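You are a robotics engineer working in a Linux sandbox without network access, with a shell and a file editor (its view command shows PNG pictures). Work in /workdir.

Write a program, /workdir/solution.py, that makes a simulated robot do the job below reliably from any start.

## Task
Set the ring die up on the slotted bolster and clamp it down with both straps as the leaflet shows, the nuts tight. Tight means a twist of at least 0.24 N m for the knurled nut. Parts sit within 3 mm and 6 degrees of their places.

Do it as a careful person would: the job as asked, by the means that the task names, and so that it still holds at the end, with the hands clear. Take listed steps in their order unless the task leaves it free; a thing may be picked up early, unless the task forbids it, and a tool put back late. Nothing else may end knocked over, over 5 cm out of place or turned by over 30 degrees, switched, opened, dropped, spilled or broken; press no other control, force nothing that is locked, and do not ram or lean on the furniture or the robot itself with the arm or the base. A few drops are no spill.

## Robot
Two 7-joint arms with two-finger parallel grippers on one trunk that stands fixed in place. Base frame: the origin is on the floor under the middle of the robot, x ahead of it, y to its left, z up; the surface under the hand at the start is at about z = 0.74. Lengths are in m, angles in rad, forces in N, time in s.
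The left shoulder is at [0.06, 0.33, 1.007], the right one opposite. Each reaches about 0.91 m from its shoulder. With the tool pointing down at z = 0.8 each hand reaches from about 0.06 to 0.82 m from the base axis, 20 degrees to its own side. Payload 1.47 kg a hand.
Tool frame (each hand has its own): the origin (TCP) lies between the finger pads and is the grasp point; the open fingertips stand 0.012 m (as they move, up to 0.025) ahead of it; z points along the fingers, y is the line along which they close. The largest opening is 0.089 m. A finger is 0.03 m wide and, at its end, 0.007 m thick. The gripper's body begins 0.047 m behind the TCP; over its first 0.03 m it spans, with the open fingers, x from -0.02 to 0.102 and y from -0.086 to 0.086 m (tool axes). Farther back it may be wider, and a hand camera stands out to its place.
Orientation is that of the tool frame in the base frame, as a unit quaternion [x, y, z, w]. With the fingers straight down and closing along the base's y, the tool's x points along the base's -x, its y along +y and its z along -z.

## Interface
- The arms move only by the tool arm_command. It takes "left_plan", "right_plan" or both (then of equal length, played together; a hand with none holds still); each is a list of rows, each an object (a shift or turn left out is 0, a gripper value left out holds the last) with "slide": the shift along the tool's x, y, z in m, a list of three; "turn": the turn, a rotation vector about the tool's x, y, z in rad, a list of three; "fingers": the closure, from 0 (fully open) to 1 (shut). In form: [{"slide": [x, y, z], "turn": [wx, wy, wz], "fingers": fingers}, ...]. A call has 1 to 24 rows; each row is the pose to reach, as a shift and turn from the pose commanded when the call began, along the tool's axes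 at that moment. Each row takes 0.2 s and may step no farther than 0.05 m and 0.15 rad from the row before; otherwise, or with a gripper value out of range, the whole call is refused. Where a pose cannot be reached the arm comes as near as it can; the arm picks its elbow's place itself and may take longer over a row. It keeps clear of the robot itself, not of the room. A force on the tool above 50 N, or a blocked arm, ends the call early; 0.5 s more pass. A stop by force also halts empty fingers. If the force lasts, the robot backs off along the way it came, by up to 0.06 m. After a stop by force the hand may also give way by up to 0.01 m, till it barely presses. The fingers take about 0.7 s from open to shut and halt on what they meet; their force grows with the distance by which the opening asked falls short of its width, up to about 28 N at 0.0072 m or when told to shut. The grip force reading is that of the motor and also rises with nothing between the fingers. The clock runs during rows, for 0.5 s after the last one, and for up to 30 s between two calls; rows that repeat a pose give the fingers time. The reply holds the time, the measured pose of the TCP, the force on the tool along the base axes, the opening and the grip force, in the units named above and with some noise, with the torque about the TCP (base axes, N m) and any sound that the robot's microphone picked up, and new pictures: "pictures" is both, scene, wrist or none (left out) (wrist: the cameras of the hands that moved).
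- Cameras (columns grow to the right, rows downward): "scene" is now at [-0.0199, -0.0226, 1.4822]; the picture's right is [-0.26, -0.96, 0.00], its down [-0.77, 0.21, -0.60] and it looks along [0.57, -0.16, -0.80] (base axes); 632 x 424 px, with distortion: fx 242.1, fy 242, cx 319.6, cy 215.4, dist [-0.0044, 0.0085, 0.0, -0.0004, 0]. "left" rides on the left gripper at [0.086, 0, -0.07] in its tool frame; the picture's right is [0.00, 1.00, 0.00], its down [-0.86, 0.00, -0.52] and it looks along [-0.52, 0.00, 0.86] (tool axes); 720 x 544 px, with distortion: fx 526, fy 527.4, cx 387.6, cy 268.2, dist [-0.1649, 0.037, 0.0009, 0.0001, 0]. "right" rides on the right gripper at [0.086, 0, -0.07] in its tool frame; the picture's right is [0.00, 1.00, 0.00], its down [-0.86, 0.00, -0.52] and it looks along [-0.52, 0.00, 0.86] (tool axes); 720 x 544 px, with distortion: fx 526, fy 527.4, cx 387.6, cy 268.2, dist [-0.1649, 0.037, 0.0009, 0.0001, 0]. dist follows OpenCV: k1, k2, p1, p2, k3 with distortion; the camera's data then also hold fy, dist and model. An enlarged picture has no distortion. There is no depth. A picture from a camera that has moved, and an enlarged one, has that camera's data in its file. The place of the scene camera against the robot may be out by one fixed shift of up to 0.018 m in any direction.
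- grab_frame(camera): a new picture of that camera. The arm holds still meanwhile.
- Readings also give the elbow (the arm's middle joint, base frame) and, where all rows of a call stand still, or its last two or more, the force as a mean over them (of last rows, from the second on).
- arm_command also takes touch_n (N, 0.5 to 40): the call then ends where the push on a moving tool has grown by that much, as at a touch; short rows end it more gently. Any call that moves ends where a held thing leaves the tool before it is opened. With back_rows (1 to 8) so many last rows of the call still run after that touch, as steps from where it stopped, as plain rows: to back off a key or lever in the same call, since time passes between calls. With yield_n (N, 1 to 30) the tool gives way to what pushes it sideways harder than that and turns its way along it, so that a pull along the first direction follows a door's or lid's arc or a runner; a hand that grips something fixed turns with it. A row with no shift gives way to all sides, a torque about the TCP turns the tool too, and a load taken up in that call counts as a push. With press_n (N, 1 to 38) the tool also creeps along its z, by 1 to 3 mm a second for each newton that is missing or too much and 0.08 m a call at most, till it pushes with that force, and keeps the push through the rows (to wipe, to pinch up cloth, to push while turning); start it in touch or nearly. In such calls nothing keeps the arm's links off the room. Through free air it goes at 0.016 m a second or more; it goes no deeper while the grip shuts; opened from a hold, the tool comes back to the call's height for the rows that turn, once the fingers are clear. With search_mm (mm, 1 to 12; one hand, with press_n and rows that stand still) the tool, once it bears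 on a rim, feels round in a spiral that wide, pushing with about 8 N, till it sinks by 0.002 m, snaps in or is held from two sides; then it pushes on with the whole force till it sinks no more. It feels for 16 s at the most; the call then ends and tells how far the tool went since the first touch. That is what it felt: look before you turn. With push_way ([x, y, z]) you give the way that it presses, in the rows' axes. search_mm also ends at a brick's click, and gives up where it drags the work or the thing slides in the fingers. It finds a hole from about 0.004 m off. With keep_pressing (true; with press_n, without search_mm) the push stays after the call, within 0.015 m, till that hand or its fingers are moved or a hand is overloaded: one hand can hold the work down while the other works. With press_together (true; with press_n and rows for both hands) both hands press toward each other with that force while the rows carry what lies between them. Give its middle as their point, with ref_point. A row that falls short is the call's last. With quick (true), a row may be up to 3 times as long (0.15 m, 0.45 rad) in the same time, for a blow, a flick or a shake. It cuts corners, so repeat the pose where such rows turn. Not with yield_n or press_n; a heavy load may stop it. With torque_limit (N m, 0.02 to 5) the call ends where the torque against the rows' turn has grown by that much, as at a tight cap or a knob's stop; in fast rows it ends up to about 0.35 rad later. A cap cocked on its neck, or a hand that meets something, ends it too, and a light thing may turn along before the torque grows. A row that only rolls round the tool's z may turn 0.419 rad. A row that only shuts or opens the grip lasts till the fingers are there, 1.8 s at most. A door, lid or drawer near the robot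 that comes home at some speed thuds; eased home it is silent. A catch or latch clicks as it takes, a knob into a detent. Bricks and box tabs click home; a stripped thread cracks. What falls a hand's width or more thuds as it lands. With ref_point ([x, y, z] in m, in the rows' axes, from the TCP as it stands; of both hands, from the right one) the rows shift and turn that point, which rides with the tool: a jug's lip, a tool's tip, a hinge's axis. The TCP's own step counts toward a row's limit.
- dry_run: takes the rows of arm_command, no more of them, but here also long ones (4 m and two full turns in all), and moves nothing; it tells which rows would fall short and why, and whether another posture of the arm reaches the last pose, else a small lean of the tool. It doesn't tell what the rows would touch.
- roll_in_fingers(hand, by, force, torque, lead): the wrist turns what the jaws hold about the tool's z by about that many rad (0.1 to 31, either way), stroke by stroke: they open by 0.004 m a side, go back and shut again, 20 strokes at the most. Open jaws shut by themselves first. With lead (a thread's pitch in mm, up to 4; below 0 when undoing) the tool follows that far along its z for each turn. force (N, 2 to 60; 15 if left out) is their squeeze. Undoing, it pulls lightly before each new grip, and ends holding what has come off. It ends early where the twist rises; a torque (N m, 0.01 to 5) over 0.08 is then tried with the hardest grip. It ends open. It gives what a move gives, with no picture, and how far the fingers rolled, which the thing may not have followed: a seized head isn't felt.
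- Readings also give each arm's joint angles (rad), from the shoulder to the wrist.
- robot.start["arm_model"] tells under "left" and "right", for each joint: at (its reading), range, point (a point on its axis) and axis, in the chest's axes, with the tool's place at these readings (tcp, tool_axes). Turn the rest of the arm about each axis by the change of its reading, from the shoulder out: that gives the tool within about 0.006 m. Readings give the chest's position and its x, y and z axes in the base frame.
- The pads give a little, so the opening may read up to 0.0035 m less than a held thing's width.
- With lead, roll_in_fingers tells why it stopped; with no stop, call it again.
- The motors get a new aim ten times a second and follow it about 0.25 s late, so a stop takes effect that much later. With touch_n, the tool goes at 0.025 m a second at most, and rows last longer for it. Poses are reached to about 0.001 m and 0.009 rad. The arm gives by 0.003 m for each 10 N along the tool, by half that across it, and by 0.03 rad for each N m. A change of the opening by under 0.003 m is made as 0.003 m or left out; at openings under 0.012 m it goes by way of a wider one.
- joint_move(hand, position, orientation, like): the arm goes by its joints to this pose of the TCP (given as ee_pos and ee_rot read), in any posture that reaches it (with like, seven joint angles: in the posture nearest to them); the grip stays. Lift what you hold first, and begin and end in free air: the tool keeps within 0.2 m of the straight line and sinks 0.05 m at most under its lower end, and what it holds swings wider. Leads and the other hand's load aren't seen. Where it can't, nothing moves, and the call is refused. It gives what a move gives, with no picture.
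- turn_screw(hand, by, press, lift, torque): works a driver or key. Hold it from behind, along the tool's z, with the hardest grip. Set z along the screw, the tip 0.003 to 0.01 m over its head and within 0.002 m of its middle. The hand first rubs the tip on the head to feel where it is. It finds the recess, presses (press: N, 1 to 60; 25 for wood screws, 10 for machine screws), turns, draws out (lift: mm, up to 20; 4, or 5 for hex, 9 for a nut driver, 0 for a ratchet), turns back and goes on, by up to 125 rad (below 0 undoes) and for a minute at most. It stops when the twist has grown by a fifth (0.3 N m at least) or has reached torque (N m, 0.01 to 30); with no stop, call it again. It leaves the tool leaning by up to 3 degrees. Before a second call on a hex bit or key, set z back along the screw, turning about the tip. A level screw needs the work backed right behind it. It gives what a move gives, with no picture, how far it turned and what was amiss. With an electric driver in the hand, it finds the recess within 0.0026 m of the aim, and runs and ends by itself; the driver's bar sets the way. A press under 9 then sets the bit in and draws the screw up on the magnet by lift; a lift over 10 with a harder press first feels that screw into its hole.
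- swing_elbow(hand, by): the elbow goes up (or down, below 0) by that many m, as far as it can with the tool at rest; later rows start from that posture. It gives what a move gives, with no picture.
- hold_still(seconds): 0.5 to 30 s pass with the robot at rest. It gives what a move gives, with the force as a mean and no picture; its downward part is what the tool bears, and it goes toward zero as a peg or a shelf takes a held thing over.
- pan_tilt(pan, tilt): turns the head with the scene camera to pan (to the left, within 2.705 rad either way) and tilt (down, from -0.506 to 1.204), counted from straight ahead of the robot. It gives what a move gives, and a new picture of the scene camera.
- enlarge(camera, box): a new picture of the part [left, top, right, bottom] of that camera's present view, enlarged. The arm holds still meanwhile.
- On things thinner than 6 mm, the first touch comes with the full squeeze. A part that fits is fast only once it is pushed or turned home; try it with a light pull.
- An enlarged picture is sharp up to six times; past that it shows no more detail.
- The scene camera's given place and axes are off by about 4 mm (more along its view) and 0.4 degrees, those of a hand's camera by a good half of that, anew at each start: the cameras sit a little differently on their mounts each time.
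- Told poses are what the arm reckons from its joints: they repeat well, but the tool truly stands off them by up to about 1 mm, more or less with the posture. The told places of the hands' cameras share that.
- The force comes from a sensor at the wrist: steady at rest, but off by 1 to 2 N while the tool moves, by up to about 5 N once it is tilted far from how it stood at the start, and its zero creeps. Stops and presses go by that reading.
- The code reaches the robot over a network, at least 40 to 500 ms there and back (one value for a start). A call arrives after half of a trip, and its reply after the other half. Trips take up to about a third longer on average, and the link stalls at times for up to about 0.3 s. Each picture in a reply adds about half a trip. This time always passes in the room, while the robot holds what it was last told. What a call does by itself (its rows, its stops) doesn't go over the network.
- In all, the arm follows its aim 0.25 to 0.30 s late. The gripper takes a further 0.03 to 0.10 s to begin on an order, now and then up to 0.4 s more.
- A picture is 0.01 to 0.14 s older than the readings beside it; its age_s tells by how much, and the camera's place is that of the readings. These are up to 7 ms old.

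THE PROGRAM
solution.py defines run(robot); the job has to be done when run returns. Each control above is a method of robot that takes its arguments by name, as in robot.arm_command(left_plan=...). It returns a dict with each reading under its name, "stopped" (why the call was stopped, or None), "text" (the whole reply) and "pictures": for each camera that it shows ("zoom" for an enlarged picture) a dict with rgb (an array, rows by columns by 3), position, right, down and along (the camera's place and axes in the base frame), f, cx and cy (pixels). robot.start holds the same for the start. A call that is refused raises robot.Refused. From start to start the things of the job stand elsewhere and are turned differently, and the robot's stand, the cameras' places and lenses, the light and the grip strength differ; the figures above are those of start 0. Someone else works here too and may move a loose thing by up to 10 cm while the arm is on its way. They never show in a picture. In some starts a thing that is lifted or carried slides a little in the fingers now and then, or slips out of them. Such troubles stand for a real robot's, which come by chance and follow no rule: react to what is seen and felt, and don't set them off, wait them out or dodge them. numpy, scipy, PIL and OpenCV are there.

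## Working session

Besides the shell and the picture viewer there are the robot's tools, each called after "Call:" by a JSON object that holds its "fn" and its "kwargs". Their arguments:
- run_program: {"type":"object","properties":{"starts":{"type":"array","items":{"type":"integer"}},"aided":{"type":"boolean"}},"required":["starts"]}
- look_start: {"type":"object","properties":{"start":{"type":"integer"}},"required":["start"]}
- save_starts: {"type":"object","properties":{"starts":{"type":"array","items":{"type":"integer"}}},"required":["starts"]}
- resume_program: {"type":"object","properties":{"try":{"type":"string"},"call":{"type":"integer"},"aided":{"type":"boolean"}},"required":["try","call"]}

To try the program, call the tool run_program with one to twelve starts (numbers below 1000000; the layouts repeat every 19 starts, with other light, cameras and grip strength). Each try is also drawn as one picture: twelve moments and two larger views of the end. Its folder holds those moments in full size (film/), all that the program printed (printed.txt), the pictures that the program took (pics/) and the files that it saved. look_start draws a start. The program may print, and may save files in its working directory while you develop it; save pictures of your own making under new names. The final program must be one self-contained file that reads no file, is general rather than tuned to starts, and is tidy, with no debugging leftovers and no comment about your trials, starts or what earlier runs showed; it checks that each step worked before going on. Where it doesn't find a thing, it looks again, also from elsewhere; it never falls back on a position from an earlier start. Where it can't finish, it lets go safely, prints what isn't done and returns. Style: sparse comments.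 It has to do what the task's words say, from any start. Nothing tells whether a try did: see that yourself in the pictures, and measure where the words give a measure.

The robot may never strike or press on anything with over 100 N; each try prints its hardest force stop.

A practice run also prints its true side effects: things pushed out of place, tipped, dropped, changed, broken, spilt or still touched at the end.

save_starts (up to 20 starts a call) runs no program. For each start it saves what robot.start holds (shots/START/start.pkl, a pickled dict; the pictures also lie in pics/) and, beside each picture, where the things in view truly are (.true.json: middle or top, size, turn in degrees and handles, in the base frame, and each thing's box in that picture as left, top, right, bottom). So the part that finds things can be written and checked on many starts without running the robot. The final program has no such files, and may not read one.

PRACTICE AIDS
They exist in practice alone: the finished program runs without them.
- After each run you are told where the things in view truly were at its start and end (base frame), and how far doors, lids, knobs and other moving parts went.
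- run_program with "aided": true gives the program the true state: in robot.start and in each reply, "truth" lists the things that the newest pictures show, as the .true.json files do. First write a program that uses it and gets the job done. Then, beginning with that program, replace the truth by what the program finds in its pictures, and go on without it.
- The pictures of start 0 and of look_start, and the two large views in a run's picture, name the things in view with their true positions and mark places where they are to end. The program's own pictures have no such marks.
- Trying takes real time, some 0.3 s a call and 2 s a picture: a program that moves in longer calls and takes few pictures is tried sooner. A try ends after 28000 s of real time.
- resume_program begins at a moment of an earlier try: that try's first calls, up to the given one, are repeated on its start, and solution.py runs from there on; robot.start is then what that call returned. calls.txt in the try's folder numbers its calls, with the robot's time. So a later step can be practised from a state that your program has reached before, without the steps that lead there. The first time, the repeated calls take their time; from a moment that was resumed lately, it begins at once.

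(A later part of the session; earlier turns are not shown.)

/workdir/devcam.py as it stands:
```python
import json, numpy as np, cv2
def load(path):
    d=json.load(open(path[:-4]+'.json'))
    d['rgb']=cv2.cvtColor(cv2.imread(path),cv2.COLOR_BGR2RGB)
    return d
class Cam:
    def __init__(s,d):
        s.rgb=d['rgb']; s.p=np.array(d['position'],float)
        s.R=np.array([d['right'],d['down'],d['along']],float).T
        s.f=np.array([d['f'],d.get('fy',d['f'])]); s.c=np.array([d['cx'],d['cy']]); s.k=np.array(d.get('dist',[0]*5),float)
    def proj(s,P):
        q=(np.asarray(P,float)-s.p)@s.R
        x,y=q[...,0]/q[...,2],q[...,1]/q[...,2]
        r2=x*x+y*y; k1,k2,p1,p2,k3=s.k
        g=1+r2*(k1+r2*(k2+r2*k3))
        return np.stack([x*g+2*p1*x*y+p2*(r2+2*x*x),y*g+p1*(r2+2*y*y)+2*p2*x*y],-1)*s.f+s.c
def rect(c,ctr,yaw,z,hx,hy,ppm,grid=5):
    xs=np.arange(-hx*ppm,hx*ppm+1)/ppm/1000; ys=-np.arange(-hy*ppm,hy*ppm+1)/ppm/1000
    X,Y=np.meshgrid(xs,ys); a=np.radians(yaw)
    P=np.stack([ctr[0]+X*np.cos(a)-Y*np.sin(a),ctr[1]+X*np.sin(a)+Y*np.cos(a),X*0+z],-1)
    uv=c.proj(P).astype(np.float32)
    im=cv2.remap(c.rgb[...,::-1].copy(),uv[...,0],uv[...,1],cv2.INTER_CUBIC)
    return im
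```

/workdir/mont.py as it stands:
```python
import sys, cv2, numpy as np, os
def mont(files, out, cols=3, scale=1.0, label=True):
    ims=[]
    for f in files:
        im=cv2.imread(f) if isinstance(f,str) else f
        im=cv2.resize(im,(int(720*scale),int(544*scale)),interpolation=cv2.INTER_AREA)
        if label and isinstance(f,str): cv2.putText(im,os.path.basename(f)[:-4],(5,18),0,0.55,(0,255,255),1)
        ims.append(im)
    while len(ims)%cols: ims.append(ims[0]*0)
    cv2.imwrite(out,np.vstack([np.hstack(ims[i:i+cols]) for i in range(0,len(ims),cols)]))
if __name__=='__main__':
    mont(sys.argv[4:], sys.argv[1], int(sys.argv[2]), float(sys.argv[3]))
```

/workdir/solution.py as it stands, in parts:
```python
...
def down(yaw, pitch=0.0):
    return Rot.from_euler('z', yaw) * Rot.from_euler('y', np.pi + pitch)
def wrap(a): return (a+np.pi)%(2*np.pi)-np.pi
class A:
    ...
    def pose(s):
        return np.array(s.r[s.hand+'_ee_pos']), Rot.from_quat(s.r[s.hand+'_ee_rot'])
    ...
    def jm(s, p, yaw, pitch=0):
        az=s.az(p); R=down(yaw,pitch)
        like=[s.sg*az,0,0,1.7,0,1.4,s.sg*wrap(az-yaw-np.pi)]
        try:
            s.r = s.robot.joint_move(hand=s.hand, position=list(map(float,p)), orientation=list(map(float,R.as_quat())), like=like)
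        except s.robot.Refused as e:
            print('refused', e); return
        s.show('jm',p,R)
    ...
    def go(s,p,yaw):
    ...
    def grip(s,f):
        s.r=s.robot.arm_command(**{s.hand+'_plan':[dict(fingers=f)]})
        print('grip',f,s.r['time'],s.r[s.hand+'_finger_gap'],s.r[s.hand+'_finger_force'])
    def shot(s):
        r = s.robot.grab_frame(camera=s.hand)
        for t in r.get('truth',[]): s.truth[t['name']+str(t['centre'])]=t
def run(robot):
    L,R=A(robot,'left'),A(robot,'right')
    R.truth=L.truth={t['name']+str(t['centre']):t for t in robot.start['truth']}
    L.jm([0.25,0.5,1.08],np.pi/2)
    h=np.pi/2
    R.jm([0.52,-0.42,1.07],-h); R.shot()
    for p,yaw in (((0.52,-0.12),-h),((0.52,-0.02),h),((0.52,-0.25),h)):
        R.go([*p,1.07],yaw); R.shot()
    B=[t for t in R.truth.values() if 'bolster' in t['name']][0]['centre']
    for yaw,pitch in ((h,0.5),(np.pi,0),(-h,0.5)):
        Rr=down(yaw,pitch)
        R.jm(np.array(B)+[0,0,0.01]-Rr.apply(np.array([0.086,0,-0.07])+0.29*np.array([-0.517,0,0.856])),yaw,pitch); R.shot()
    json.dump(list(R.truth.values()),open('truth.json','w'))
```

Call:
{"fn": "run_program", "kwargs": {"starts": [11,12,13,14,15,16,17,18], "aided": true}}

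```text
start 11: the program ran to its end; ended at 25 s after 16 calls; force stops 0; side effects: none; picture: runs/007_start11/film.png
truly, at the start (base frame, m): die holder middle [0.442, -0.014, 0.749], turned 76.0 degrees; ring die middle [0.586, -0.325, 0.754], turned -55.0 degrees; tee bolt middle [0.487, -0.101, 0.776], turned 133.0 degrees; heel block middle [0.471, 0.147, 0.75], turned 45.0 degrees; clamp strap middle [0.595, 0.125, 0.746], turned 165.0 degrees; thick washer middle [0.694, -0.036, 0.744], turned -58.0 degrees; tee bolt middle [0.741, -0.173, 0.776], turned -50.0 degrees; heel block middle [0.417, -0.151, 0.75], turned -48.0 degrees; clamp strap middle [0.445, -0.35, 0.746], turned -98.0 degrees; thick washer middle [0.702, -0.255, 0.744], turned -19.0 degrees; knurled nut middle [0.707, 0.152, 0.749], turned 34.0 degrees; knurled nut middle [0.481, -0.252, 0.749], turned 54.0 degrees; clip carton middle [0.468, 0.27, 0.749], turned 0.0 degrees; tag carton middle [0.578, 0.27, 0.749], turned 0.0 degrees; slotted bolster middle [0.589, -0.11, 0.76], turned -90.0 degrees; brown mailer right inner wall middle [0.511, 0.341, 0.741], turned to 0.0 degrees (shut 90.0, open 0.0)
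truly, at the end (base frame, m): die holder middle [0.442, -0.014, 0.749], turned 76.0 degrees; ring die middle [0.586, -0.325, 0.754], turned -55.0 degrees; tee bolt middle [0.487, -0.101, 0.776], turned 133.0 degrees; heel block middle [0.471, 0.147, 0.75], turned 45.0 degrees; clamp strap middle [0.595, 0.125, 0.746], turned 165.0 degrees; thick washer middle [0.694, -0.036, 0.744], turned -58.0 degrees; tee bolt middle [0.741, -0.173, 0.776], turned -50.0 degrees; heel block middle [0.417, -0.151, 0.75], turned -48.0 degrees; clamp strap middle [0.445, -0.35, 0.746], turned -98.0 degrees; thick washer middle [0.702, -0.255, 0.744], turned -19.0 degrees; knurled nut middle [0.707, 0.152, 0.749], turned 34.0 degrees; knurled nut middle [0.481, -0.252, 0.749], turned 54.0 degrees; slotted bolster middle [0.589, -0.11, 0.76], turned -90.0 degrees; leaflet middle [0.897, -0.149, 0.873], turned -86.0 degrees; brown mailer front wall middle [0.421, 0.54, 0.741], turned to 0.0 degrees (shut 90.0, open 0.0); brown mailer right front ear middle [0.422, 0.419, 0.741], turned to -0.0 degrees (shut 90.0, open 0.0)
truly, parts that move: brown mailer right inner wall turns from 90 (shut) to 0 (open) degrees: 0 at the start, 0 to 0 on the way, 0 at the end; brown mailer front wall turns from 90 (shut) to 0 (open) degrees: 0 at the start, 0 to 0 on the way, 0 at the end; brown mailer right front ear turns from 90 (shut) to 0 (open) degrees: -0 at the start, -0 to -0 on the way, -0 at the end; brown mailer right outer wall turns from 90 (shut) to 0 (open) degrees: -0 at the start, -0 to -0 on the way, -0 at the end; brown mailer left front ear turns from 90 (shut) to 0 (open) degrees: -0 at the start, -0 to -0 on the way, -0 at the end

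start 12: the program ran to its end; ended at 29 s after 16 calls; force stops 0; side effects: none; picture: runs/007_start12/film.png
truly, at the start (base frame, m): die holder middle [0.48, -0.393, 0.749], turned -21.0 degrees; ring die middle [0.371, -0.223, 0.754], turned -67.0 degrees; tee bolt middle [0.631, 0.07, 0.776], turned 26.0 degrees; heel block middle [0.392, 0.027, 0.75], turned -62.0 degrees; clamp strap middle [0.448, 0.11, 0.746], turned -74.0 degrees; thick washer middle [0.68, 0.15, 0.744], turned 55.0 degrees; tee bolt middle [0.396, -0.13, 0.776], turned 157.0 degrees; heel block middle [0.403, -0.314, 0.75], turned -5.0 degrees; clamp strap middle [0.625, -0.271, 0.746], turned 75.0 degrees; thick washer middle [0.588, -0.184, 0.744], turned -20.0 degrees; knurled nut middle [0.542, -0.308, 0.749], turned -12.0 degrees; slotted bolster middle [0.489, -0.11, 0.76], turned -90.0 degrees; tag carton middle [0.478, 0.27, 0.749], turned 0.0 degrees; clip carton middle [0.368, 0.27, 0.749], turned 0.0 degrees; leaflet middle [0.804, -0.154, 0.873], turned -96.0 degrees
truly, at the end (base frame, m): ring die middle [0.371, -0.223, 0.754], turned -67.0 degrees; tee bolt middle [0.631, 0.07, 0.776], turned 26.0 degrees; heel block middle [0.392, 0.027, 0.75], turned -62.0 degrees; clamp strap middle [0.448, 0.11, 0.746], turned -74.0 degrees; thick washer middle [0.68, 0.15, 0.744], turned 55.0 degrees; tee bolt middle [0.396, -0.13, 0.776], turned 157.0 degrees; heel block middle [0.403, -0.314, 0.75], turned -5.0 degrees; clamp strap middle [0.625, -0.271, 0.746], turned 75.0 degrees; thick washer middle [0.588, -0.184, 0.744], turned -20.0 degrees; knurled nut middle [0.331, 0.004, 0.749], turned -4.0 degrees; knurled nut middle [0.542, -0.308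, 0.749], turned -12.0 degrees; slotted bolster middle [0.489, -0.11, 0.76], turned -90.0 degrees; leaflet middle [0.804, -0.154, 0.873], turned -96.0 degrees; brown mailer front wall middle [0.321, 0.54, 0.741], turned to 0.0 degrees (shut 90.0, open 0.0); brown mailer right front ear middle [0.322, 0.419, 0.741], turned to -0.0 degrees (shut 90.0, open 0.0); brown mailer middle [0.411, 0.54, 0.741], turned -90.0 degrees
truly, parts that move: brown mailer front wall turns from 90 (shut) to 0 (open) degrees: 0 at the start, 0 to 0 on the way, 0 at the end; brown mailer right front ear turns from 90 (shut) to 0 (open) degrees: -0 at the start, -0 to -0 on the way, -0 at the end; brown mailer left front ear turns from 90 (shut) to 0 (open) degrees: -0 at the start, -0 to -0 on the way, -0 at the end; brown mailer right outer wall turns from 90 (shut) to 0 (open) degrees: -0 at the start, -0 to -0 on the way, -0 at the end

start 13: the program ran to its end; ended at 30 s after 16 calls; force stops 0; side effects: none; picture: runs/007_start13/film.png
truly, at the start (base frame, m): die holder middle [0.454, -0.399, 0.749], turned 88.0 degrees; ring die middle [0.377, 0.04, 0.754], turned 29.0 degrees; tee bolt middle [0.526, 0.02, 0.776], turned 18.0 degrees; heel block middle [0.576, 0.007, 0.75], turned -95.0 degrees; clamp strap middle [0.38, 0.106, 0.746], turned 11.0 degrees; thick washer middle [0.521, 0.067, 0.744], turned -45.0 degrees; tee bolt middle [0.515, -0.515, 0.776], turned 111.0 degrees; heel block middle [0.376, -0.253, 0.75], turned -41.0 degrees; clamp strap middle [0.304, -0.558, 0.746], turned -107.0 degrees; thick washer middle [0.385, -0.185, 0.744], turned 118.0 degrees; knurled nut middle [0.348, -0.019, 0.749], turned 121.0 degrees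; knurled nut middle [0.33, -0.339, 0.749], turned -170.0 degrees; slotted bolster middle [0.489, -0.21, 0.76], turned -90.0 degrees; clip carton middle [0.368, 0.17, 0.749], turned 0.0 degrees; tag carton middle [0.478, 0.17, 0.749], turned 0.0 degrees
truly, at the end (base frame, m): die holder middle [0.454, -0.399, 0.749], turned 88.0 degrees; ring die middle [0.377, 0.04, 0.754], turned 29.0 degrees; tee bolt middle [0.526, 0.02, 0.776], turned 18.0 degrees; heel block middle [0.576, 0.007, 0.75], turned -95.0 degrees; clamp strap middle [0.38, 0.106, 0.746], turned 11.0 degrees; thick washer middle [0.521, 0.067, 0.744], turned -45.0 degrees; tee bolt middle [0.515, -0.515, 0.776], turned 111.0 degrees; heel block middle [0.376, -0.253, 0.75], turned -41.0 degrees; clamp strap middle [0.304, -0.558, 0.746], turned -107.0 degrees; thick washer middle [0.385, -0.185, 0.744], turned 118.0 degrees; knurled nut middle [0.348, -0.019, 0.749], turned 121.0 degrees; knurled nut middle [0.33, -0.339, 0.749], turned -170.0 degrees; slotted bolster middle [0.489, -0.21, 0.76], turned -90.0 degrees; leaflet middle [0.78, -0.25, 0.873], turned -86.0 degrees; brown mailer front wall middle [0.321, 0.44, 0.741], turned to 0.0 degrees (shut 90.0, open 0.0); brown mailer left front ear middle [0.322, 0.561, 0.741], turned to -0.0 degrees (shut 90.0, open 0.0)
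truly, parts that move: brown mailer front wall turns from 90 (shut) to 0 (open) degrees: 0 at the start, 0 to 0 on the way, 0 at the end; brown mailer left front ear turns from 90 (shut) to 0 (open) degrees: -0 at the start, -0 to -0 on the way, -0 at the end; brown mailer left outer wall turns from 90 (shut) to 0 (open) degrees: -0 at the start, -0 to -0 on the way, -0 at the end

start 14: the program ran to its end; ended at 26 s after 16 calls; force stops 0; side effects: none; picture: runs/007_start14/film.png
truly, at the start (base frame, m): die holder middle [0.4, -0.157, 0.749], turned -90.0 degrees; ring die middle [0.468, -0.28, 0.754], turned 10.0 degrees; tee bolt middle [0.665, -0.046, 0.776], turned 67.0 degrees; heel block middle [0.711, 0.056, 0.75], turned 36.0 degrees; clamp strap middle [0.56, 0.186, 0.746], turned 109.0 degrees; thick washer middle [0.523, 0.077, 0.744], turned 156.0 degrees; tee bolt middle [0.391, -0.264, 0.776], turned 104.0 degrees; heel block middle [0.673, -0.323, 0.75], turned -155.0 degrees; clamp strap middle [0.424, -0.362, 0.746], turned -132.0 degrees; thick washer middle [0.333, -0.056, 0.744], turned 83.0 degrees; knurled nut middle [0.6, 0.079, 0.749], turned 66.0 degrees; knurled nut middle [0.394, -0.033, 0.749], turned 108.0 degrees; clip carton middle [0.418, 0.27, 0.749], turned 0.0 degrees; slotted bolster middle [0.539, -0.11, 0.76], turned -90.0 degrees; tag carton middle [0.528, 0.27, 0.749], turned 0.0 degrees; brown mailer right inner wall middle [0.461, 0.341, 0.741], turned to 0.0 degrees (shut 90.0, open 0.0)
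truly, at the end (base frame, m): die holder middle [0.4, -0.157, 0.749], turned -90.0 degrees; ring die middle [0.468, -0.28, 0.754], turned 10.0 degrees; tee bolt middle [0.665, -0.046, 0.776], turned 67.0 degrees; heel block middle [0.711, 0.056, 0.75], turned 36.0 degrees; clamp strap middle [0.56, 0.186, 0.746], turned 109.0 degrees; thick washer middle [0.523, 0.077, 0.744], turned 156.0 degrees; tee bolt middle [0.391, -0.264, 0.776], turned 104.0 degrees; heel block middle [0.673, -0.323, 0.75], turned -155.0 degrees; clamp strap middle [0.424, -0.362, 0.746], turned -132.0 degrees; thick washer middle [0.333, -0.056, 0.744], turned 83.0 degrees; knurled nut middle [0.6, 0.079, 0.749], turned 66.0 degrees; knurled nut middle [0.394, -0.033, 0.749], turned 108.0 degrees; slotted bolster middle [0.539, -0.11, 0.76], turned -90.0 degrees; leaflet middle [0.822, -0.221, 0.873], turned -90.0 degrees; brown mailer front wall middle [0.371, 0.54, 0.741], turned to 0.0 degrees (shut 90.0, open 0.0); brown mailer right front ear middle [0.372, 0.419, 0.741], turned to -0.0 degrees (shut 90.0, open 0.0)
truly, parts that move: brown mailer right inner wall turns from 90 (shut) to 0 (open) degrees: 0 at the start, 0 to 0 on the way, 0 at the end; brown mailer front wall turns from 90 (shut) to 0 (open) degrees: 0 at the start, 0 to 0 on the way, 0 at the end; brown mailer right front ear turns from 90 (shut) to 0 (open) degrees: -0 at the start, -0 to -0 on the way, -0 at the end; brown mailer left front ear turns from 90 (shut) to 0 (open) degrees: -0 at the start, -0 to -0 on the way, -0 at the end

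start 15: the program ran to its end; ended at 31 s after 16 calls; force stops 0; side effects: none; picture: runs/007_start15/film.png
truly, at the start (base frame, m): die holder middle [0.354, -0.317, 0.749], turned 95.0 degrees; ring die middle [0.348, -0.148, 0.754], turned 91.0 degrees; tee bolt middle [0.401, -0.048, 0.776], turned 119.0 degrees; heel block middle [0.545, 0.059, 0.75], turned -138.0 degrees; clamp strap middle [0.296, 0.103, 0.746], turned -107.0 degrees; tee bolt middle [0.609, 0.024, 0.776], turned 94.0 degrees; heel block middle [0.281, -0.401, 0.75], turned 1.0 degrees; clamp strap middle [0.408, -0.435, 0.746], turned -107.0 degrees; thick washer middle [0.505, -0.333, 0.744], turned 155.0 degrees; knurled nut middle [0.478, 0.159, 0.749], turned -152.0 degrees; knurled nut middle [0.526, -0.48, 0.749], turned 36.0 degrees; slotted bolster middle [0.489, -0.11, 0.76], turned -90.0 degrees; leaflet middle [0.788, -0.032, 0.873], turned -89.0 degrees; tag carton middle [0.478, 0.27, 0.749], turned 0.0 degrees; clip carton middle [0.368, 0.27, 0.749], turned 0.0 degrees
truly, at the end (base frame, m): die holder middle [0.354, -0.317, 0.749], turned 95.0 degrees; ring die middle [0.348, -0.148, 0.754], turned 91.0 degrees; tee bolt middle [0.401, -0.048, 0.776], turned 119.0 degrees; heel block middle [0.545, 0.059, 0.75], turned -138.0 degrees; clamp strap middle [0.296, 0.103, 0.746], turned -107.0 degrees; thick washer middle [0.3, -0.146, 0.744], turned -21.0 degrees; tee bolt middle [0.609, 0.024, 0.776], turned 94.0 degrees; heel block middle [0.281, -0.401, 0.75], turned 1.0 degrees; clamp strap middle [0.408, -0.435, 0.746], turned -107.0 degrees; thick washer middle [0.505, -0.333, 0.744], turned 155.0 degrees; knurled nut middle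 [0.478, 0.159, 0.749], turned -152.0 degrees; slotted bolster middle [0.489, -0.11, 0.76], turned -90.0 degrees; leaflet middle [0.788, -0.032, 0.873], turned -89.0 degrees; brown mailer front wall middle [0.321, 0.54, 0.741], turned to 0.0 degrees (shut 90.0, open 0.0); brown mailer right front ear middle [0.322, 0.419, 0.741], turned to -0.0 degrees (shut 90.0, open 0.0); brown mailer middle [0.412, 0.54, 0.741], turned -90.0 degrees
truly, parts that move: brown mailer front wall turns from 90 (shut) to 0 (open) degrees: 0 at the start, 0 to 0 on the way, 0 at the end; brown mailer right front ear turns from 90 (shut) to 0 (open) degrees: -0 at the start, -0 to -0 on the way, -0 at the end; brown mailer left front ear turns from 90 (shut) to 0 (open) degrees: -0 at the start, -0 to -0 on the way, -0 at the end; brown mailer right outer wall turns from 90 (shut) to 0 (open) degrees: -0 at the start, -0 to -0 on the way, -0 at the end; brown mailer right inner wall turns from 90 (shut) to 0 (open) degrees: 0 at the start, 0 to 0 on the way, 0 at the end; brown mailer right wall top turns from 90 (shut) to 0 (open) degrees: 0 at the start, 0 to 0 on the way, 0 at the end

start 16: the program ran to its end; ended at 27 s after 16 calls; force stops 0; side effects: none; picture: runs/007_start16/film.png
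truly, at the start (base frame, m): die holder middle [0.348, -0.29, 0.749], turned 4.0 degrees; ring die middle [0.309, 0.059, 0.754], turned -141.0 degrees; tee bolt middle [0.37, -0.101, 0.776], turned 102.0 degrees; heel block middle [0.606, 0.012, 0.75], turned -152.0 degrees; clamp strap middle [0.426, 0.117, 0.746], turned -57.0 degrees; thick washer middle [0.424, 0.207, 0.744], turned 52.0 degrees; tee bolt middle [0.4, -0.399, 0.776], turned -174.0 degrees; heel block middle [0.379, -0.031, 0.75], turned -164.0 degrees; clamp strap middle [0.59, -0.15, 0.746], turned 76.0 degrees; thick washer middle [0.622, -0.047, 0.744], turned -124.0 degrees; knurled nut middle [0.292, -0.052, 0.749], turned -19.0 degrees; knurled nut middle [0.449, -0.484, 0.749], turned 112.0 degrees; slotted bolster middle [0.489, -0.11, 0.76], turned -90.0 degrees; clip carton middle [0.368, 0.27, 0.749], turned 0.0 degrees; tag carton middle [0.478, 0.27, 0.749], turned 0.0 degrees; brown mailer right inner wall middle [0.411, 0.341, 0.741], turned to 0.0 degrees (shut 90.0, open 0.0)
truly, at the end (base frame, m): die holder middle [0.348, -0.29, 0.749], turned 4.0 degrees; ring die middle [0.309, 0.059, 0.754], turned -141.0 degrees; tee bolt middle [0.37, -0.101, 0.776], turned 102.0 degrees; heel block middle [0.606, 0.012, 0.75], turned -152.0 degrees; clamp strap middle [0.426, 0.117, 0.746], turned -57.0 degrees; thick washer middle [0.424, 0.207, 0.744], turned 52.0 degrees; heel block middle [0.379, -0.031, 0.75], turned -164.0 degrees; clamp strap middle [0.59, -0.15, 0.746], turned 76.0 degrees; thick washer middle [0.622, -0.047, 0.744], turned -124.0 degrees; knurled nut middle [0.292, -0.052, 0.749], turned -19.0 degrees; slotted bolster middle [0.489, -0.11, 0.76],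 turned -90.0 degrees; leaflet middle [0.761, -0.14, 0.873], turned -87.0 degrees; brown mailer front wall middle [0.321, 0.54, 0.741], turned to 0.0 degrees (shut 90.0, open 0.0); brown mailer middle [0.411, 0.54, 0.741], turned -90.0 degrees; brown mailer left front ear middle [0.322, 0.661, 0.741], turned to -0.0 degrees (shut 90.0, open 0.0); brown mailer right outer wall middle [0.411, 0.41, 0.741], turned to -0.0 degrees (shut 90.0, open 0.0)
truly, parts that move: brown mailer right inner wall turns from 90 (shut) to 0 (open) degrees: 0 at the start, 0 to 0 on the way, 0 at the end; brown mailer front wall turns from 90 (shut) to 0 (open) degrees: 0 at the start, 0 to 0 on the way, 0 at the end; brown mailer left front ear turns from 90 (shut) to 0 (open) degrees: -0 at the start, -0 to -0 on the way, -0 at the end; brown mailer right outer wall turns from 90 (shut) to 0 (open) degrees: -0 at the start, -0 to -0 on the way, -0 at the end; brown mailer right front ear turns from 90 (shut) to 0 (open) degrees: -0 at the start, -0 to -0 on the way, -0 at the end

start 17: the program ran to its end; ended at 33 s after 16 calls; force stops 0; side effects: none; picture: runs/007_start17/film.png
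truly, at the start (base frame, m): die holder middle [0.323, -0.207, 0.749], turned 168.0 degrees; tee bolt middle [0.385, 0.157, 0.776], turned 23.0 degrees; heel block middle [0.617, -0.125, 0.75], turned 75.0 degrees; clamp strap middle [0.368, 0.076, 0.746], turned -78.0 degrees; thick washer middle [0.548, 0.096, 0.744], turned 151.0 degrees; tee bolt middle [0.335, -0.301, 0.776], turned -133.0 degrees; heel block middle [0.533, -0.28, 0.75], turned -52.0 degrees; clamp strap middle [0.536, -0.422, 0.746], turned -132.0 degrees; thick washer middle [0.396, -0.011, 0.744], turned -110.0 degrees; knurled nut middle [0.44, 0.208, 0.749], turned 72.0 degrees; knurled nut middle [0.365, -0.355, 0.749], turned -143.0 degrees; slotted bolster middle [0.489, -0.11, 0.76], turned -90.0 degrees; leaflet middle [0.778, -0.018, 0.873], turned -83.0 degrees; tag carton middle [0.478, 0.27, 0.749], turned 0.0 degrees; clip carton middle [0.368, 0.27, 0.749], turned 0.0 degrees
truly, at the end (base frame, m): die holder middle [0.323, -0.207, 0.749], turned 168.0 degrees; ring die middle [0.31, -0.025, 0.754], turned -22.0 degrees; tee bolt middle [0.385, 0.157, 0.776], turned 23.0 degrees; heel block middle [0.617, -0.125, 0.75], turned 75.0 degrees; clamp strap middle [0.368, 0.076, 0.746], turned -78.0 degrees; thick washer middle [0.548, 0.096, 0.744], turned 151.0 degrees; tee bolt middle [0.335, -0.301, 0.776], turned -133.0 degrees; heel block middle [0.533, -0.28, 0.75], turned -52.0 degrees; clamp strap middle [0.536, -0.422, 0.746], turned -132.0 degrees; thick washer middle [0.396, -0.011, 0.744], turned -110.0 degrees; knurled nut middle [0.44, 0.208, 0.749], turned 72.0 degrees; slotted bolster middle [0.489, -0.11, 0.76], turned -90.0 degrees; leaflet middle [0.778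, -0.018, 0.873], turned -83.0 degrees; brown mailer front wall middle [0.321, 0.54, 0.741], turned to 0.0 degrees (shut 90.0, open 0.0); brown mailer right front ear middle [0.322, 0.419, 0.741], turned to -0.0 degrees (shut 90.0, open 0.0); brown mailer middle [0.411, 0.54, 0.741], turned -90.0 degrees
truly, parts that move: brown mailer front wall turns from 90 (shut) to 0 (open) degrees: 0 at the start, 0 to 0 on the way, 0 at the end; brown mailer right front ear turns from 90 (shut) to 0 (open) degrees: -0 at the start, -0 to -0 on the way, -0 at the end; brown mailer left front ear turns from 90 (shut) to 0 (open) degrees: -0 at the start, -0 to -0 on the way, -0 at the end; brown mailer right outer wall turns from 90 (shut) to 0 (open) degrees: -0 at the start, -0 to -0 on the way, -0 at the end

start 18: the program ran to its end; ended at 26 s after 16 calls; force stops 0; side effects: none; picture: runs/007_start18/film.png
truly, at the start (base frame, m): die holder middle [0.551, 0.094, 0.749], turned 15.0 degrees; ring die middle [0.746, -0.29, 0.754], turned 100.0 degrees; tee bolt middle [0.522, 0.168, 0.776], turned -12.0 degrees; heel block middle [0.446, -0.012, 0.75], turned 117.0 degrees; clamp strap middle [0.684, 0.129, 0.746], turned 122.0 degrees; thick washer middle [0.448, 0.099, 0.744], turned 159.0 degrees; tee bolt middle [0.815, -0.322, 0.776], turned -113.0 degrees; heel block middle [0.511, -0.324, 0.75], turned 85.0 degrees; clamp strap middle [0.479, -0.428, 0.746], turned 110.0 degrees; thick washer middle [0.43, -0.201, 0.744], turned 41.0 degrees; knurled nut middle [0.395, 0.095, 0.749], turned -108.0 degrees; knurled nut middle [0.62, -0.304, 0.749], turned 146.0 degrees; slotted bolster middle [0.589, -0.11, 0.76], turned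 -90.0 degrees; clip carton middle [0.468, 0.27, 0.749], turned 0.0 degrees; tag carton middle [0.578, 0.27, 0.749], turned 0.0 degrees
truly, at the end (base frame, m): die holder middle [0.551, 0.094, 0.749], turned 15.0 degrees; ring die middle [0.746, -0.29, 0.754], turned 100.0 degrees; tee bolt middle [0.522, 0.168, 0.776], turned -12.0 degrees; heel block middle [0.446, -0.012, 0.75], turned 117.0 degrees; clamp strap middle [0.684, 0.129, 0.746], turned 122.0 degrees; thick washer middle [0.448, 0.099, 0.744], turned 159.0 degrees; tee bolt middle [0.815, -0.322, 0.776], turned -113.0 degrees; heel block middle [0.511, -0.324, 0.75], turned 85.0 degrees; clamp strap middle [0.479, -0.428, 0.746], turned 110.0 degrees; thick washer middle [0.43, -0.201, 0.744], turned 41.0 degrees; knurled nut middle [0.395, 0.095, 0.749], turned -108.0 degrees; knurled nut middle [0.62, -0.304, 0.749], turned 146.0 degrees; slotted bolster middle [0.589, -0.11, 0.76], turned -90.0 degrees; leaflet middle [0.848, 0.012, 0.873], turned -86.0 degrees; brown mailer front wall middle [0.421, 0.54, 0.741], turned to 0.0 degrees (shut 90.0, open 0.0); brown mailer right front ear middle [0.422, 0.419, 0.741], turned to -0.0 degrees (shut 90.0, open 0.0)
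truly, parts that move: brown mailer front wall turns from 90 (shut) to 0 (open) degrees: 0 at the start, 0 to 0 on the way, 0 at the end; brown mailer right front ear turns from 90 (shut) to 0 (open) degrees: -0 at the start, -0 to -0 on the way, -0 at the end; brown mailer left front ear turns from 90 (shut) to 0 (open) degrees: -0 at the start, -0 to -0 on the way, -0 at the end
```

```bash
cd /workdir
cp solution.py survey_dev.py
python3 - <<'EOF'
s=open('survey_dev.py').read()
s=s[:s.index('def run(robot)')]
s+='''
def run(robot):
    L,R=A(robot,'left'),A(robot,'right')
    R.truth=L.truth={}
    L.jm([0.42,0.10,1.0],0.0)
    def look(p,Rm):
        R.r=robot.joint_move(hand='right',position=p,orientation=list(Rm.as_quat()))
    # right camera looks level along +y at the left hand
    a=np.arcsin(0.517)
    Rm=Rot.from_euler('z',np.pi/2)*Rot.from_euler('y',np.pi/2+a)
    p=np.array([0.42,-0.27,1.06])-Rm.apply([0.086,0,-0.07])
    look(list(p),Rm)
    R.shot()
    L.r=R.r
    L.go([0.42,0.10,1.0],np.pi/2)
    for f in (0,0.3,0.55,0.8,1.0):
        L.grip(f); R.shot()
    print(L.r['text'])
    R.r=L.r
    R.jm([0.5,-0.2,0.9],-np.pi/2)
    np.set_printoptions(suppress=True)
    tgt=np.array([0.5,-0.2,0.9]); Rt=down(-np.pi/2)
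    for d in ([0,0,0],[0.0004,0,0],[0,0.0004,0],[0,0.04,0],[0,0,0],[0,0,0],[0,0,-0.04],[0,0,0],[0.03,0,0],[0,0,0],[0,0,0]):
        tgt=tgt+d
        p,Rr=R.pose()
        t=time.time()
        R.r=robot.arm_command(right_plan=[dict(slide=list(Rr.inv().apply(tgt-p)),turn=list((Rr.inv()*Rt).as_rotvec()))])
        p,Rr=R.pose()
        print(d,R.r['time'],np.round((p-tgt)*1000,1),np.round((Rt.inv()*Rr).as_rotvec(),4))
    for i in range(4):
        R.r=robot.hold_still(seconds=0.5); p,Rr=R.pose()
        print('still',np.round((p-tgt)*1000,1),np.round((Rt.inv()*Rr).as_rotvec(),4))
    for d in [[0.0003,0,0]]*5+[[-0.0003,0,0]]*5+[[0,0,0.01]]*3:
        tgt=tgt+Rt.apply(d)
        R.r=robot.arm_command(right_plan=[dict(slide=d)]); p,Rr=R.pose()
        print('open',d,np.round(Rt.inv().apply(p-tgt)*1000,1),np.round((Rt.inv()*Rr).as_rotvec(),4))
'''
open('solution.py','w').write(s)
EOF
```

```text
(no output)
```

Call:
{"fn": "run_program", "kwargs": {"starts": [0]}}

```text
start 0: the program ran to its end; ended at 44 s after 43 calls; force stops 0; side effects: none; picture: runs/008_start0/film.png
truly, at the start (base frame, m): die holder middle [0.394, 0.029, 0.749], turned -177.0 degrees; ring die middle [0.642, -0.453, 0.754], turned -49.0 degrees; tee bolt middle [0.653, 0.113, 0.776], turned 169.0 degrees; heel block middle [0.496, -0.267, 0.75], turned 18.0 degrees; clamp strap middle [0.708, -0.179, 0.746], turned -113.0 degrees; thick washer middle [0.431, -0.127, 0.744], turned -36.0 degrees; tee bolt middle [0.392, -0.213, 0.776], turned -178.0 degrees; heel block middle [0.497, -0.202, 0.75], turned -131.0 degrees; clamp strap middle [0.516, -0.519, 0.746], turned 171.0 degrees; thick washer middle [0.697, -0.458, 0.744], turned -119.0 degrees;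 knurled nut middle [0.482, 0.046, 0.749], turned -2.0 degrees; knurled nut middle [0.533, -0.387, 0.749], turned -107.0 degrees; slotted bolster middle [0.589, -0.16, 0.76], turned -90.0 degrees; clip carton middle [0.468, 0.22, 0.749], turned 0.0 degrees; tag carton middle [0.578, 0.22, 0.749], turned 0.0 degrees; brown mailer right inner wall middle [0.512, 0.291, 0.741], turned to 0.0 degrees (shut 90.0, open 0.0)
truly, at the end (base frame, m): die holder middle [0.394, 0.029, 0.749], turned -177.0 degrees; ring die middle [0.642, -0.453, 0.754], turned -49.0 degrees; tee bolt middle [0.653, 0.113, 0.776], turned 169.0 degrees; heel block middle [0.496, -0.267, 0.75], turned 18.0 degrees; clamp strap middle [0.708, -0.179, 0.746], turned -113.0 degrees; thick washer middle [0.431, -0.127, 0.744], turned -36.0 degrees; tee bolt middle [0.392, -0.213, 0.776], turned -178.0 degrees; heel block middle [0.497, -0.202, 0.75], turned -131.0 degrees; clamp strap middle [0.516, -0.519, 0.746], turned 171.0 degrees; thick washer middle [0.697, -0.458, 0.744], turned -119.0 degrees; knurled nut middle [0.482, 0.046, 0.749], turned -2.0 degrees; knurled nut middle [0.533, -0.387, 0.749], turned -107.0 degrees; slotted bolster middle [0.589, -0.16, 0.76], turned -90.0 degrees; clip carton middle [0.468, 0.22, 0.749], turned 0.0 degrees; tag carton middle [0.578, 0.22, 0.749], turned 0.0 degrees; brown mailer right inner wall middle [0.512, 0.291, 0.741], turned to 0.0 degrees (shut 90.0, open 0.0)
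truly, parts that move: brown mailer right inner wall turns from 90 (shut) to 0 (open) degrees: 0 at the start, 0 to 0 on the way, 0 at the end; brown mailer right wall top turns from 90 (shut) to 0 (open) degrees: 0 at the start, 0 to 0 on the way, 0 at the end
ee_rot: [-0.706, 0.708, 0.001, -0.002]
left_force: [0.3, -0.3, 0.1]
left_mean force: [0.31, -0.22, 0.21]
left_moment: [0.04, 0.06, 0.0]
left_finger_gap: 0.0
left_finger_force: 22.2
left_joint angles: [0.721, -0.162, -0.145, 2.119, -0.023, 1.185, -0.986]
left_elbow: [0.068, 0.3331, 1.3051]
right_ee_pos: [0.4199, -0.1655, 1.0974]
right_ee_rot: [-0.614, 0.617, 0.348, 0.349]
right_force: [0.0, -0.4, -0.3]
right_mean force: [-0.09, -0.26, -0.28]
right_moment: [0.08, 0.0, 0.0]
right_finger_gap: 0.089
right_finger_force: 0.1
right_joint angles: [0.066, -0.377, -0.147, 2.316, 0.99, 1.421, 1.229]
right_elbow: [0.001, -0.3419, 1.2979]
left joints allow a turn about the tool's z of: [2.094, -4.014]
chest position: [0.0001, -0.0001, 1.007]
chest axes: [[1.0, 0.0, 0.0], [0.0, 1.0, 0.0], [0.0, 0.0, 1.0]]
head pan, tilt: [-0.267, 0.932]
[0, 0, 0] 18.8 [ 0.5 -0.5  0.1] [0.0042 0.0071 0.    ]
[0.0004, 0, 0] 19.7 [-0.1  0.5  0. ] [-0.0014 -0.0042  0.    ]
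[0, 0.0004, 0] 20.5 [-0.1  0.   0.1] [-0.0014 -0.0042  0.    ]
[0, 0.04, 0] 21.4 [ 0.  -0.7 -0.1] [-0.0042  0.0042  0.0014]
[0, 0, 0] 22.3 [-0.4  0.7 -0.4] [ 0.0099 -0.0014  0.    ]
[0, 0, 0] 23.1 [ 0.7 -0.5  0.3] [-0.0057  0.0057  0.    ]
[0, 0, -0.04] 24.1 [-0.5  0.6 -0.1] [-0.0014 -0.0042  0.    ]
[0, 0, 0] 25.0 [ 0.5  0.  -0.1] [-0.0014 -0.0042  0.    ]
[0.03, 0, 0] 25.9 [ 0.9 -0.6  0.8] [0.0042 0.0071 0.    ]
[0, 0, 0] 26.8 [-1.2  0.7 -1. ] [-0.0014 -0.0042  0.    ]
[0, 0, 0] 27.6 [-0.1 -1.   0.3] [-0.0014 -0.0042  0.    ]
still [-0.2 -0.8  0.4] [-0.0014 -0.0042  0.    ]
still [-0.2 -0.8  0.4] [-0.0014 -0.0042  0.    ]
still [-0.2 -0.8  0.4] [-0.0014 -0.0042  0.    ]
still [-0.2 -0.8  0.4] [-0.0014 -0.0042  0.    ]
open [0.0003, 0, 0] [-0.  -0.1 -0.6] [-0.0014 -0.0042  0.    ]
open [0.0003, 0, 0] [-0.4 -0.1 -0.6] [-0.0014 -0.0042  0.    ]
open [0.0003, 0, 0] [-0.7 -0.1 -0.6] [-0.0014 -0.0042  0.    ]
open [0.0003, 0, 0] [-0.8 -0.  -0.7] [-0.0014 -0.0042  0.    ]
open [0.0003, 0, 0] [-0.5  0.1 -0.3] [-0.0014 -0.0042  0.    ]
open [-0.0003, 0, 0] [-0.2  0.1 -0.3] [-0.0014 -0.0042  0.    ]
open [-0.0003, 0, 0] [-0.9  0.1 -0.5] [-0.0014 -0.0042  0.    ]
open [-0.0003, 0, 0] [-0.5  0.1 -0.6] [-0.0014 -0.0042  0.    ]
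open [-0.0003, 0, 0] [-0.2  0.1 -0.5] [-0.0014 -0.0042  0.    ]
open [-0.0003, 0, 0] [ 0.1  0.1 -0.5] [-0.0014 -0.0042  0.    ]
open [0, 0, 0.01] [-0.7 -0.4 -0.4] [-0.0014  0.0042  0.0028]
open [0, 0, 0.01] [-0.4  0.4 -0.7] [-0.0028  0.0057  0.    ]
open [0, 0, 0.01] [-0.2 -0.2 -0.5] [-0.0028  0.0057  0.    ]
```

```bash
cd /workdir; d=$(ls -d runs/* | tail -1); echo $d; grep -E "^(grip|\[|still|open|refused|jm|go)" $d/printed.txt | head -14;  python3 mont.py dbg/m1.png 3 0.8 $(ls $d/pics/*_right.png | tail -n +2)
```

```text
runs/008_start0
grip 0 8.5 0.089 0.1
grip 0.3 10.0 0.0621 0.0
grip 0.55 11.3 0.04 0.1
grip 0.8 12.7 0.0179 0.1
grip 1.0 14.0 0.0 22.2
[0, 0, 0] 18.8 [ 0.5 -0.5  0.1] [0.0042 0.0071 0.    ]
[0.0004, 0, 0] 19.7 [-0.1  0.5  0. ] [-0.0014 -0.0042  0.    ]
[0, 0.0004, 0] 20.5 [-0.1  0.   0.1] [-0.0014 -0.0042  0.    ]
[0, 0.04, 0] 21.4 [ 0.  -0.7 -0.1] [-0.0042  0.0042  0.0014]
[0, 0, 0] 22.3 [-0.4  0.7 -0.4] [ 0.0099 -0.0014  0.    ]
[0, 0, 0] 23.1 [ 0.7 -0.5  0.3] [-0.0057  0.0057  0.    ]
[0, 0, -0.04] 24.1 [-0.5  0.6 -0.1] [-0.0014 -0.0042  0.    ]
[0, 0, 0] 25.0 [ 0.5  0.  -0.1] [-0.0014 -0.0042  0.    ]
[0.03, 0, 0] 25.9 [ 0.9 -0.6  0.8] [0.0042 0.0071 0.    ]
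```

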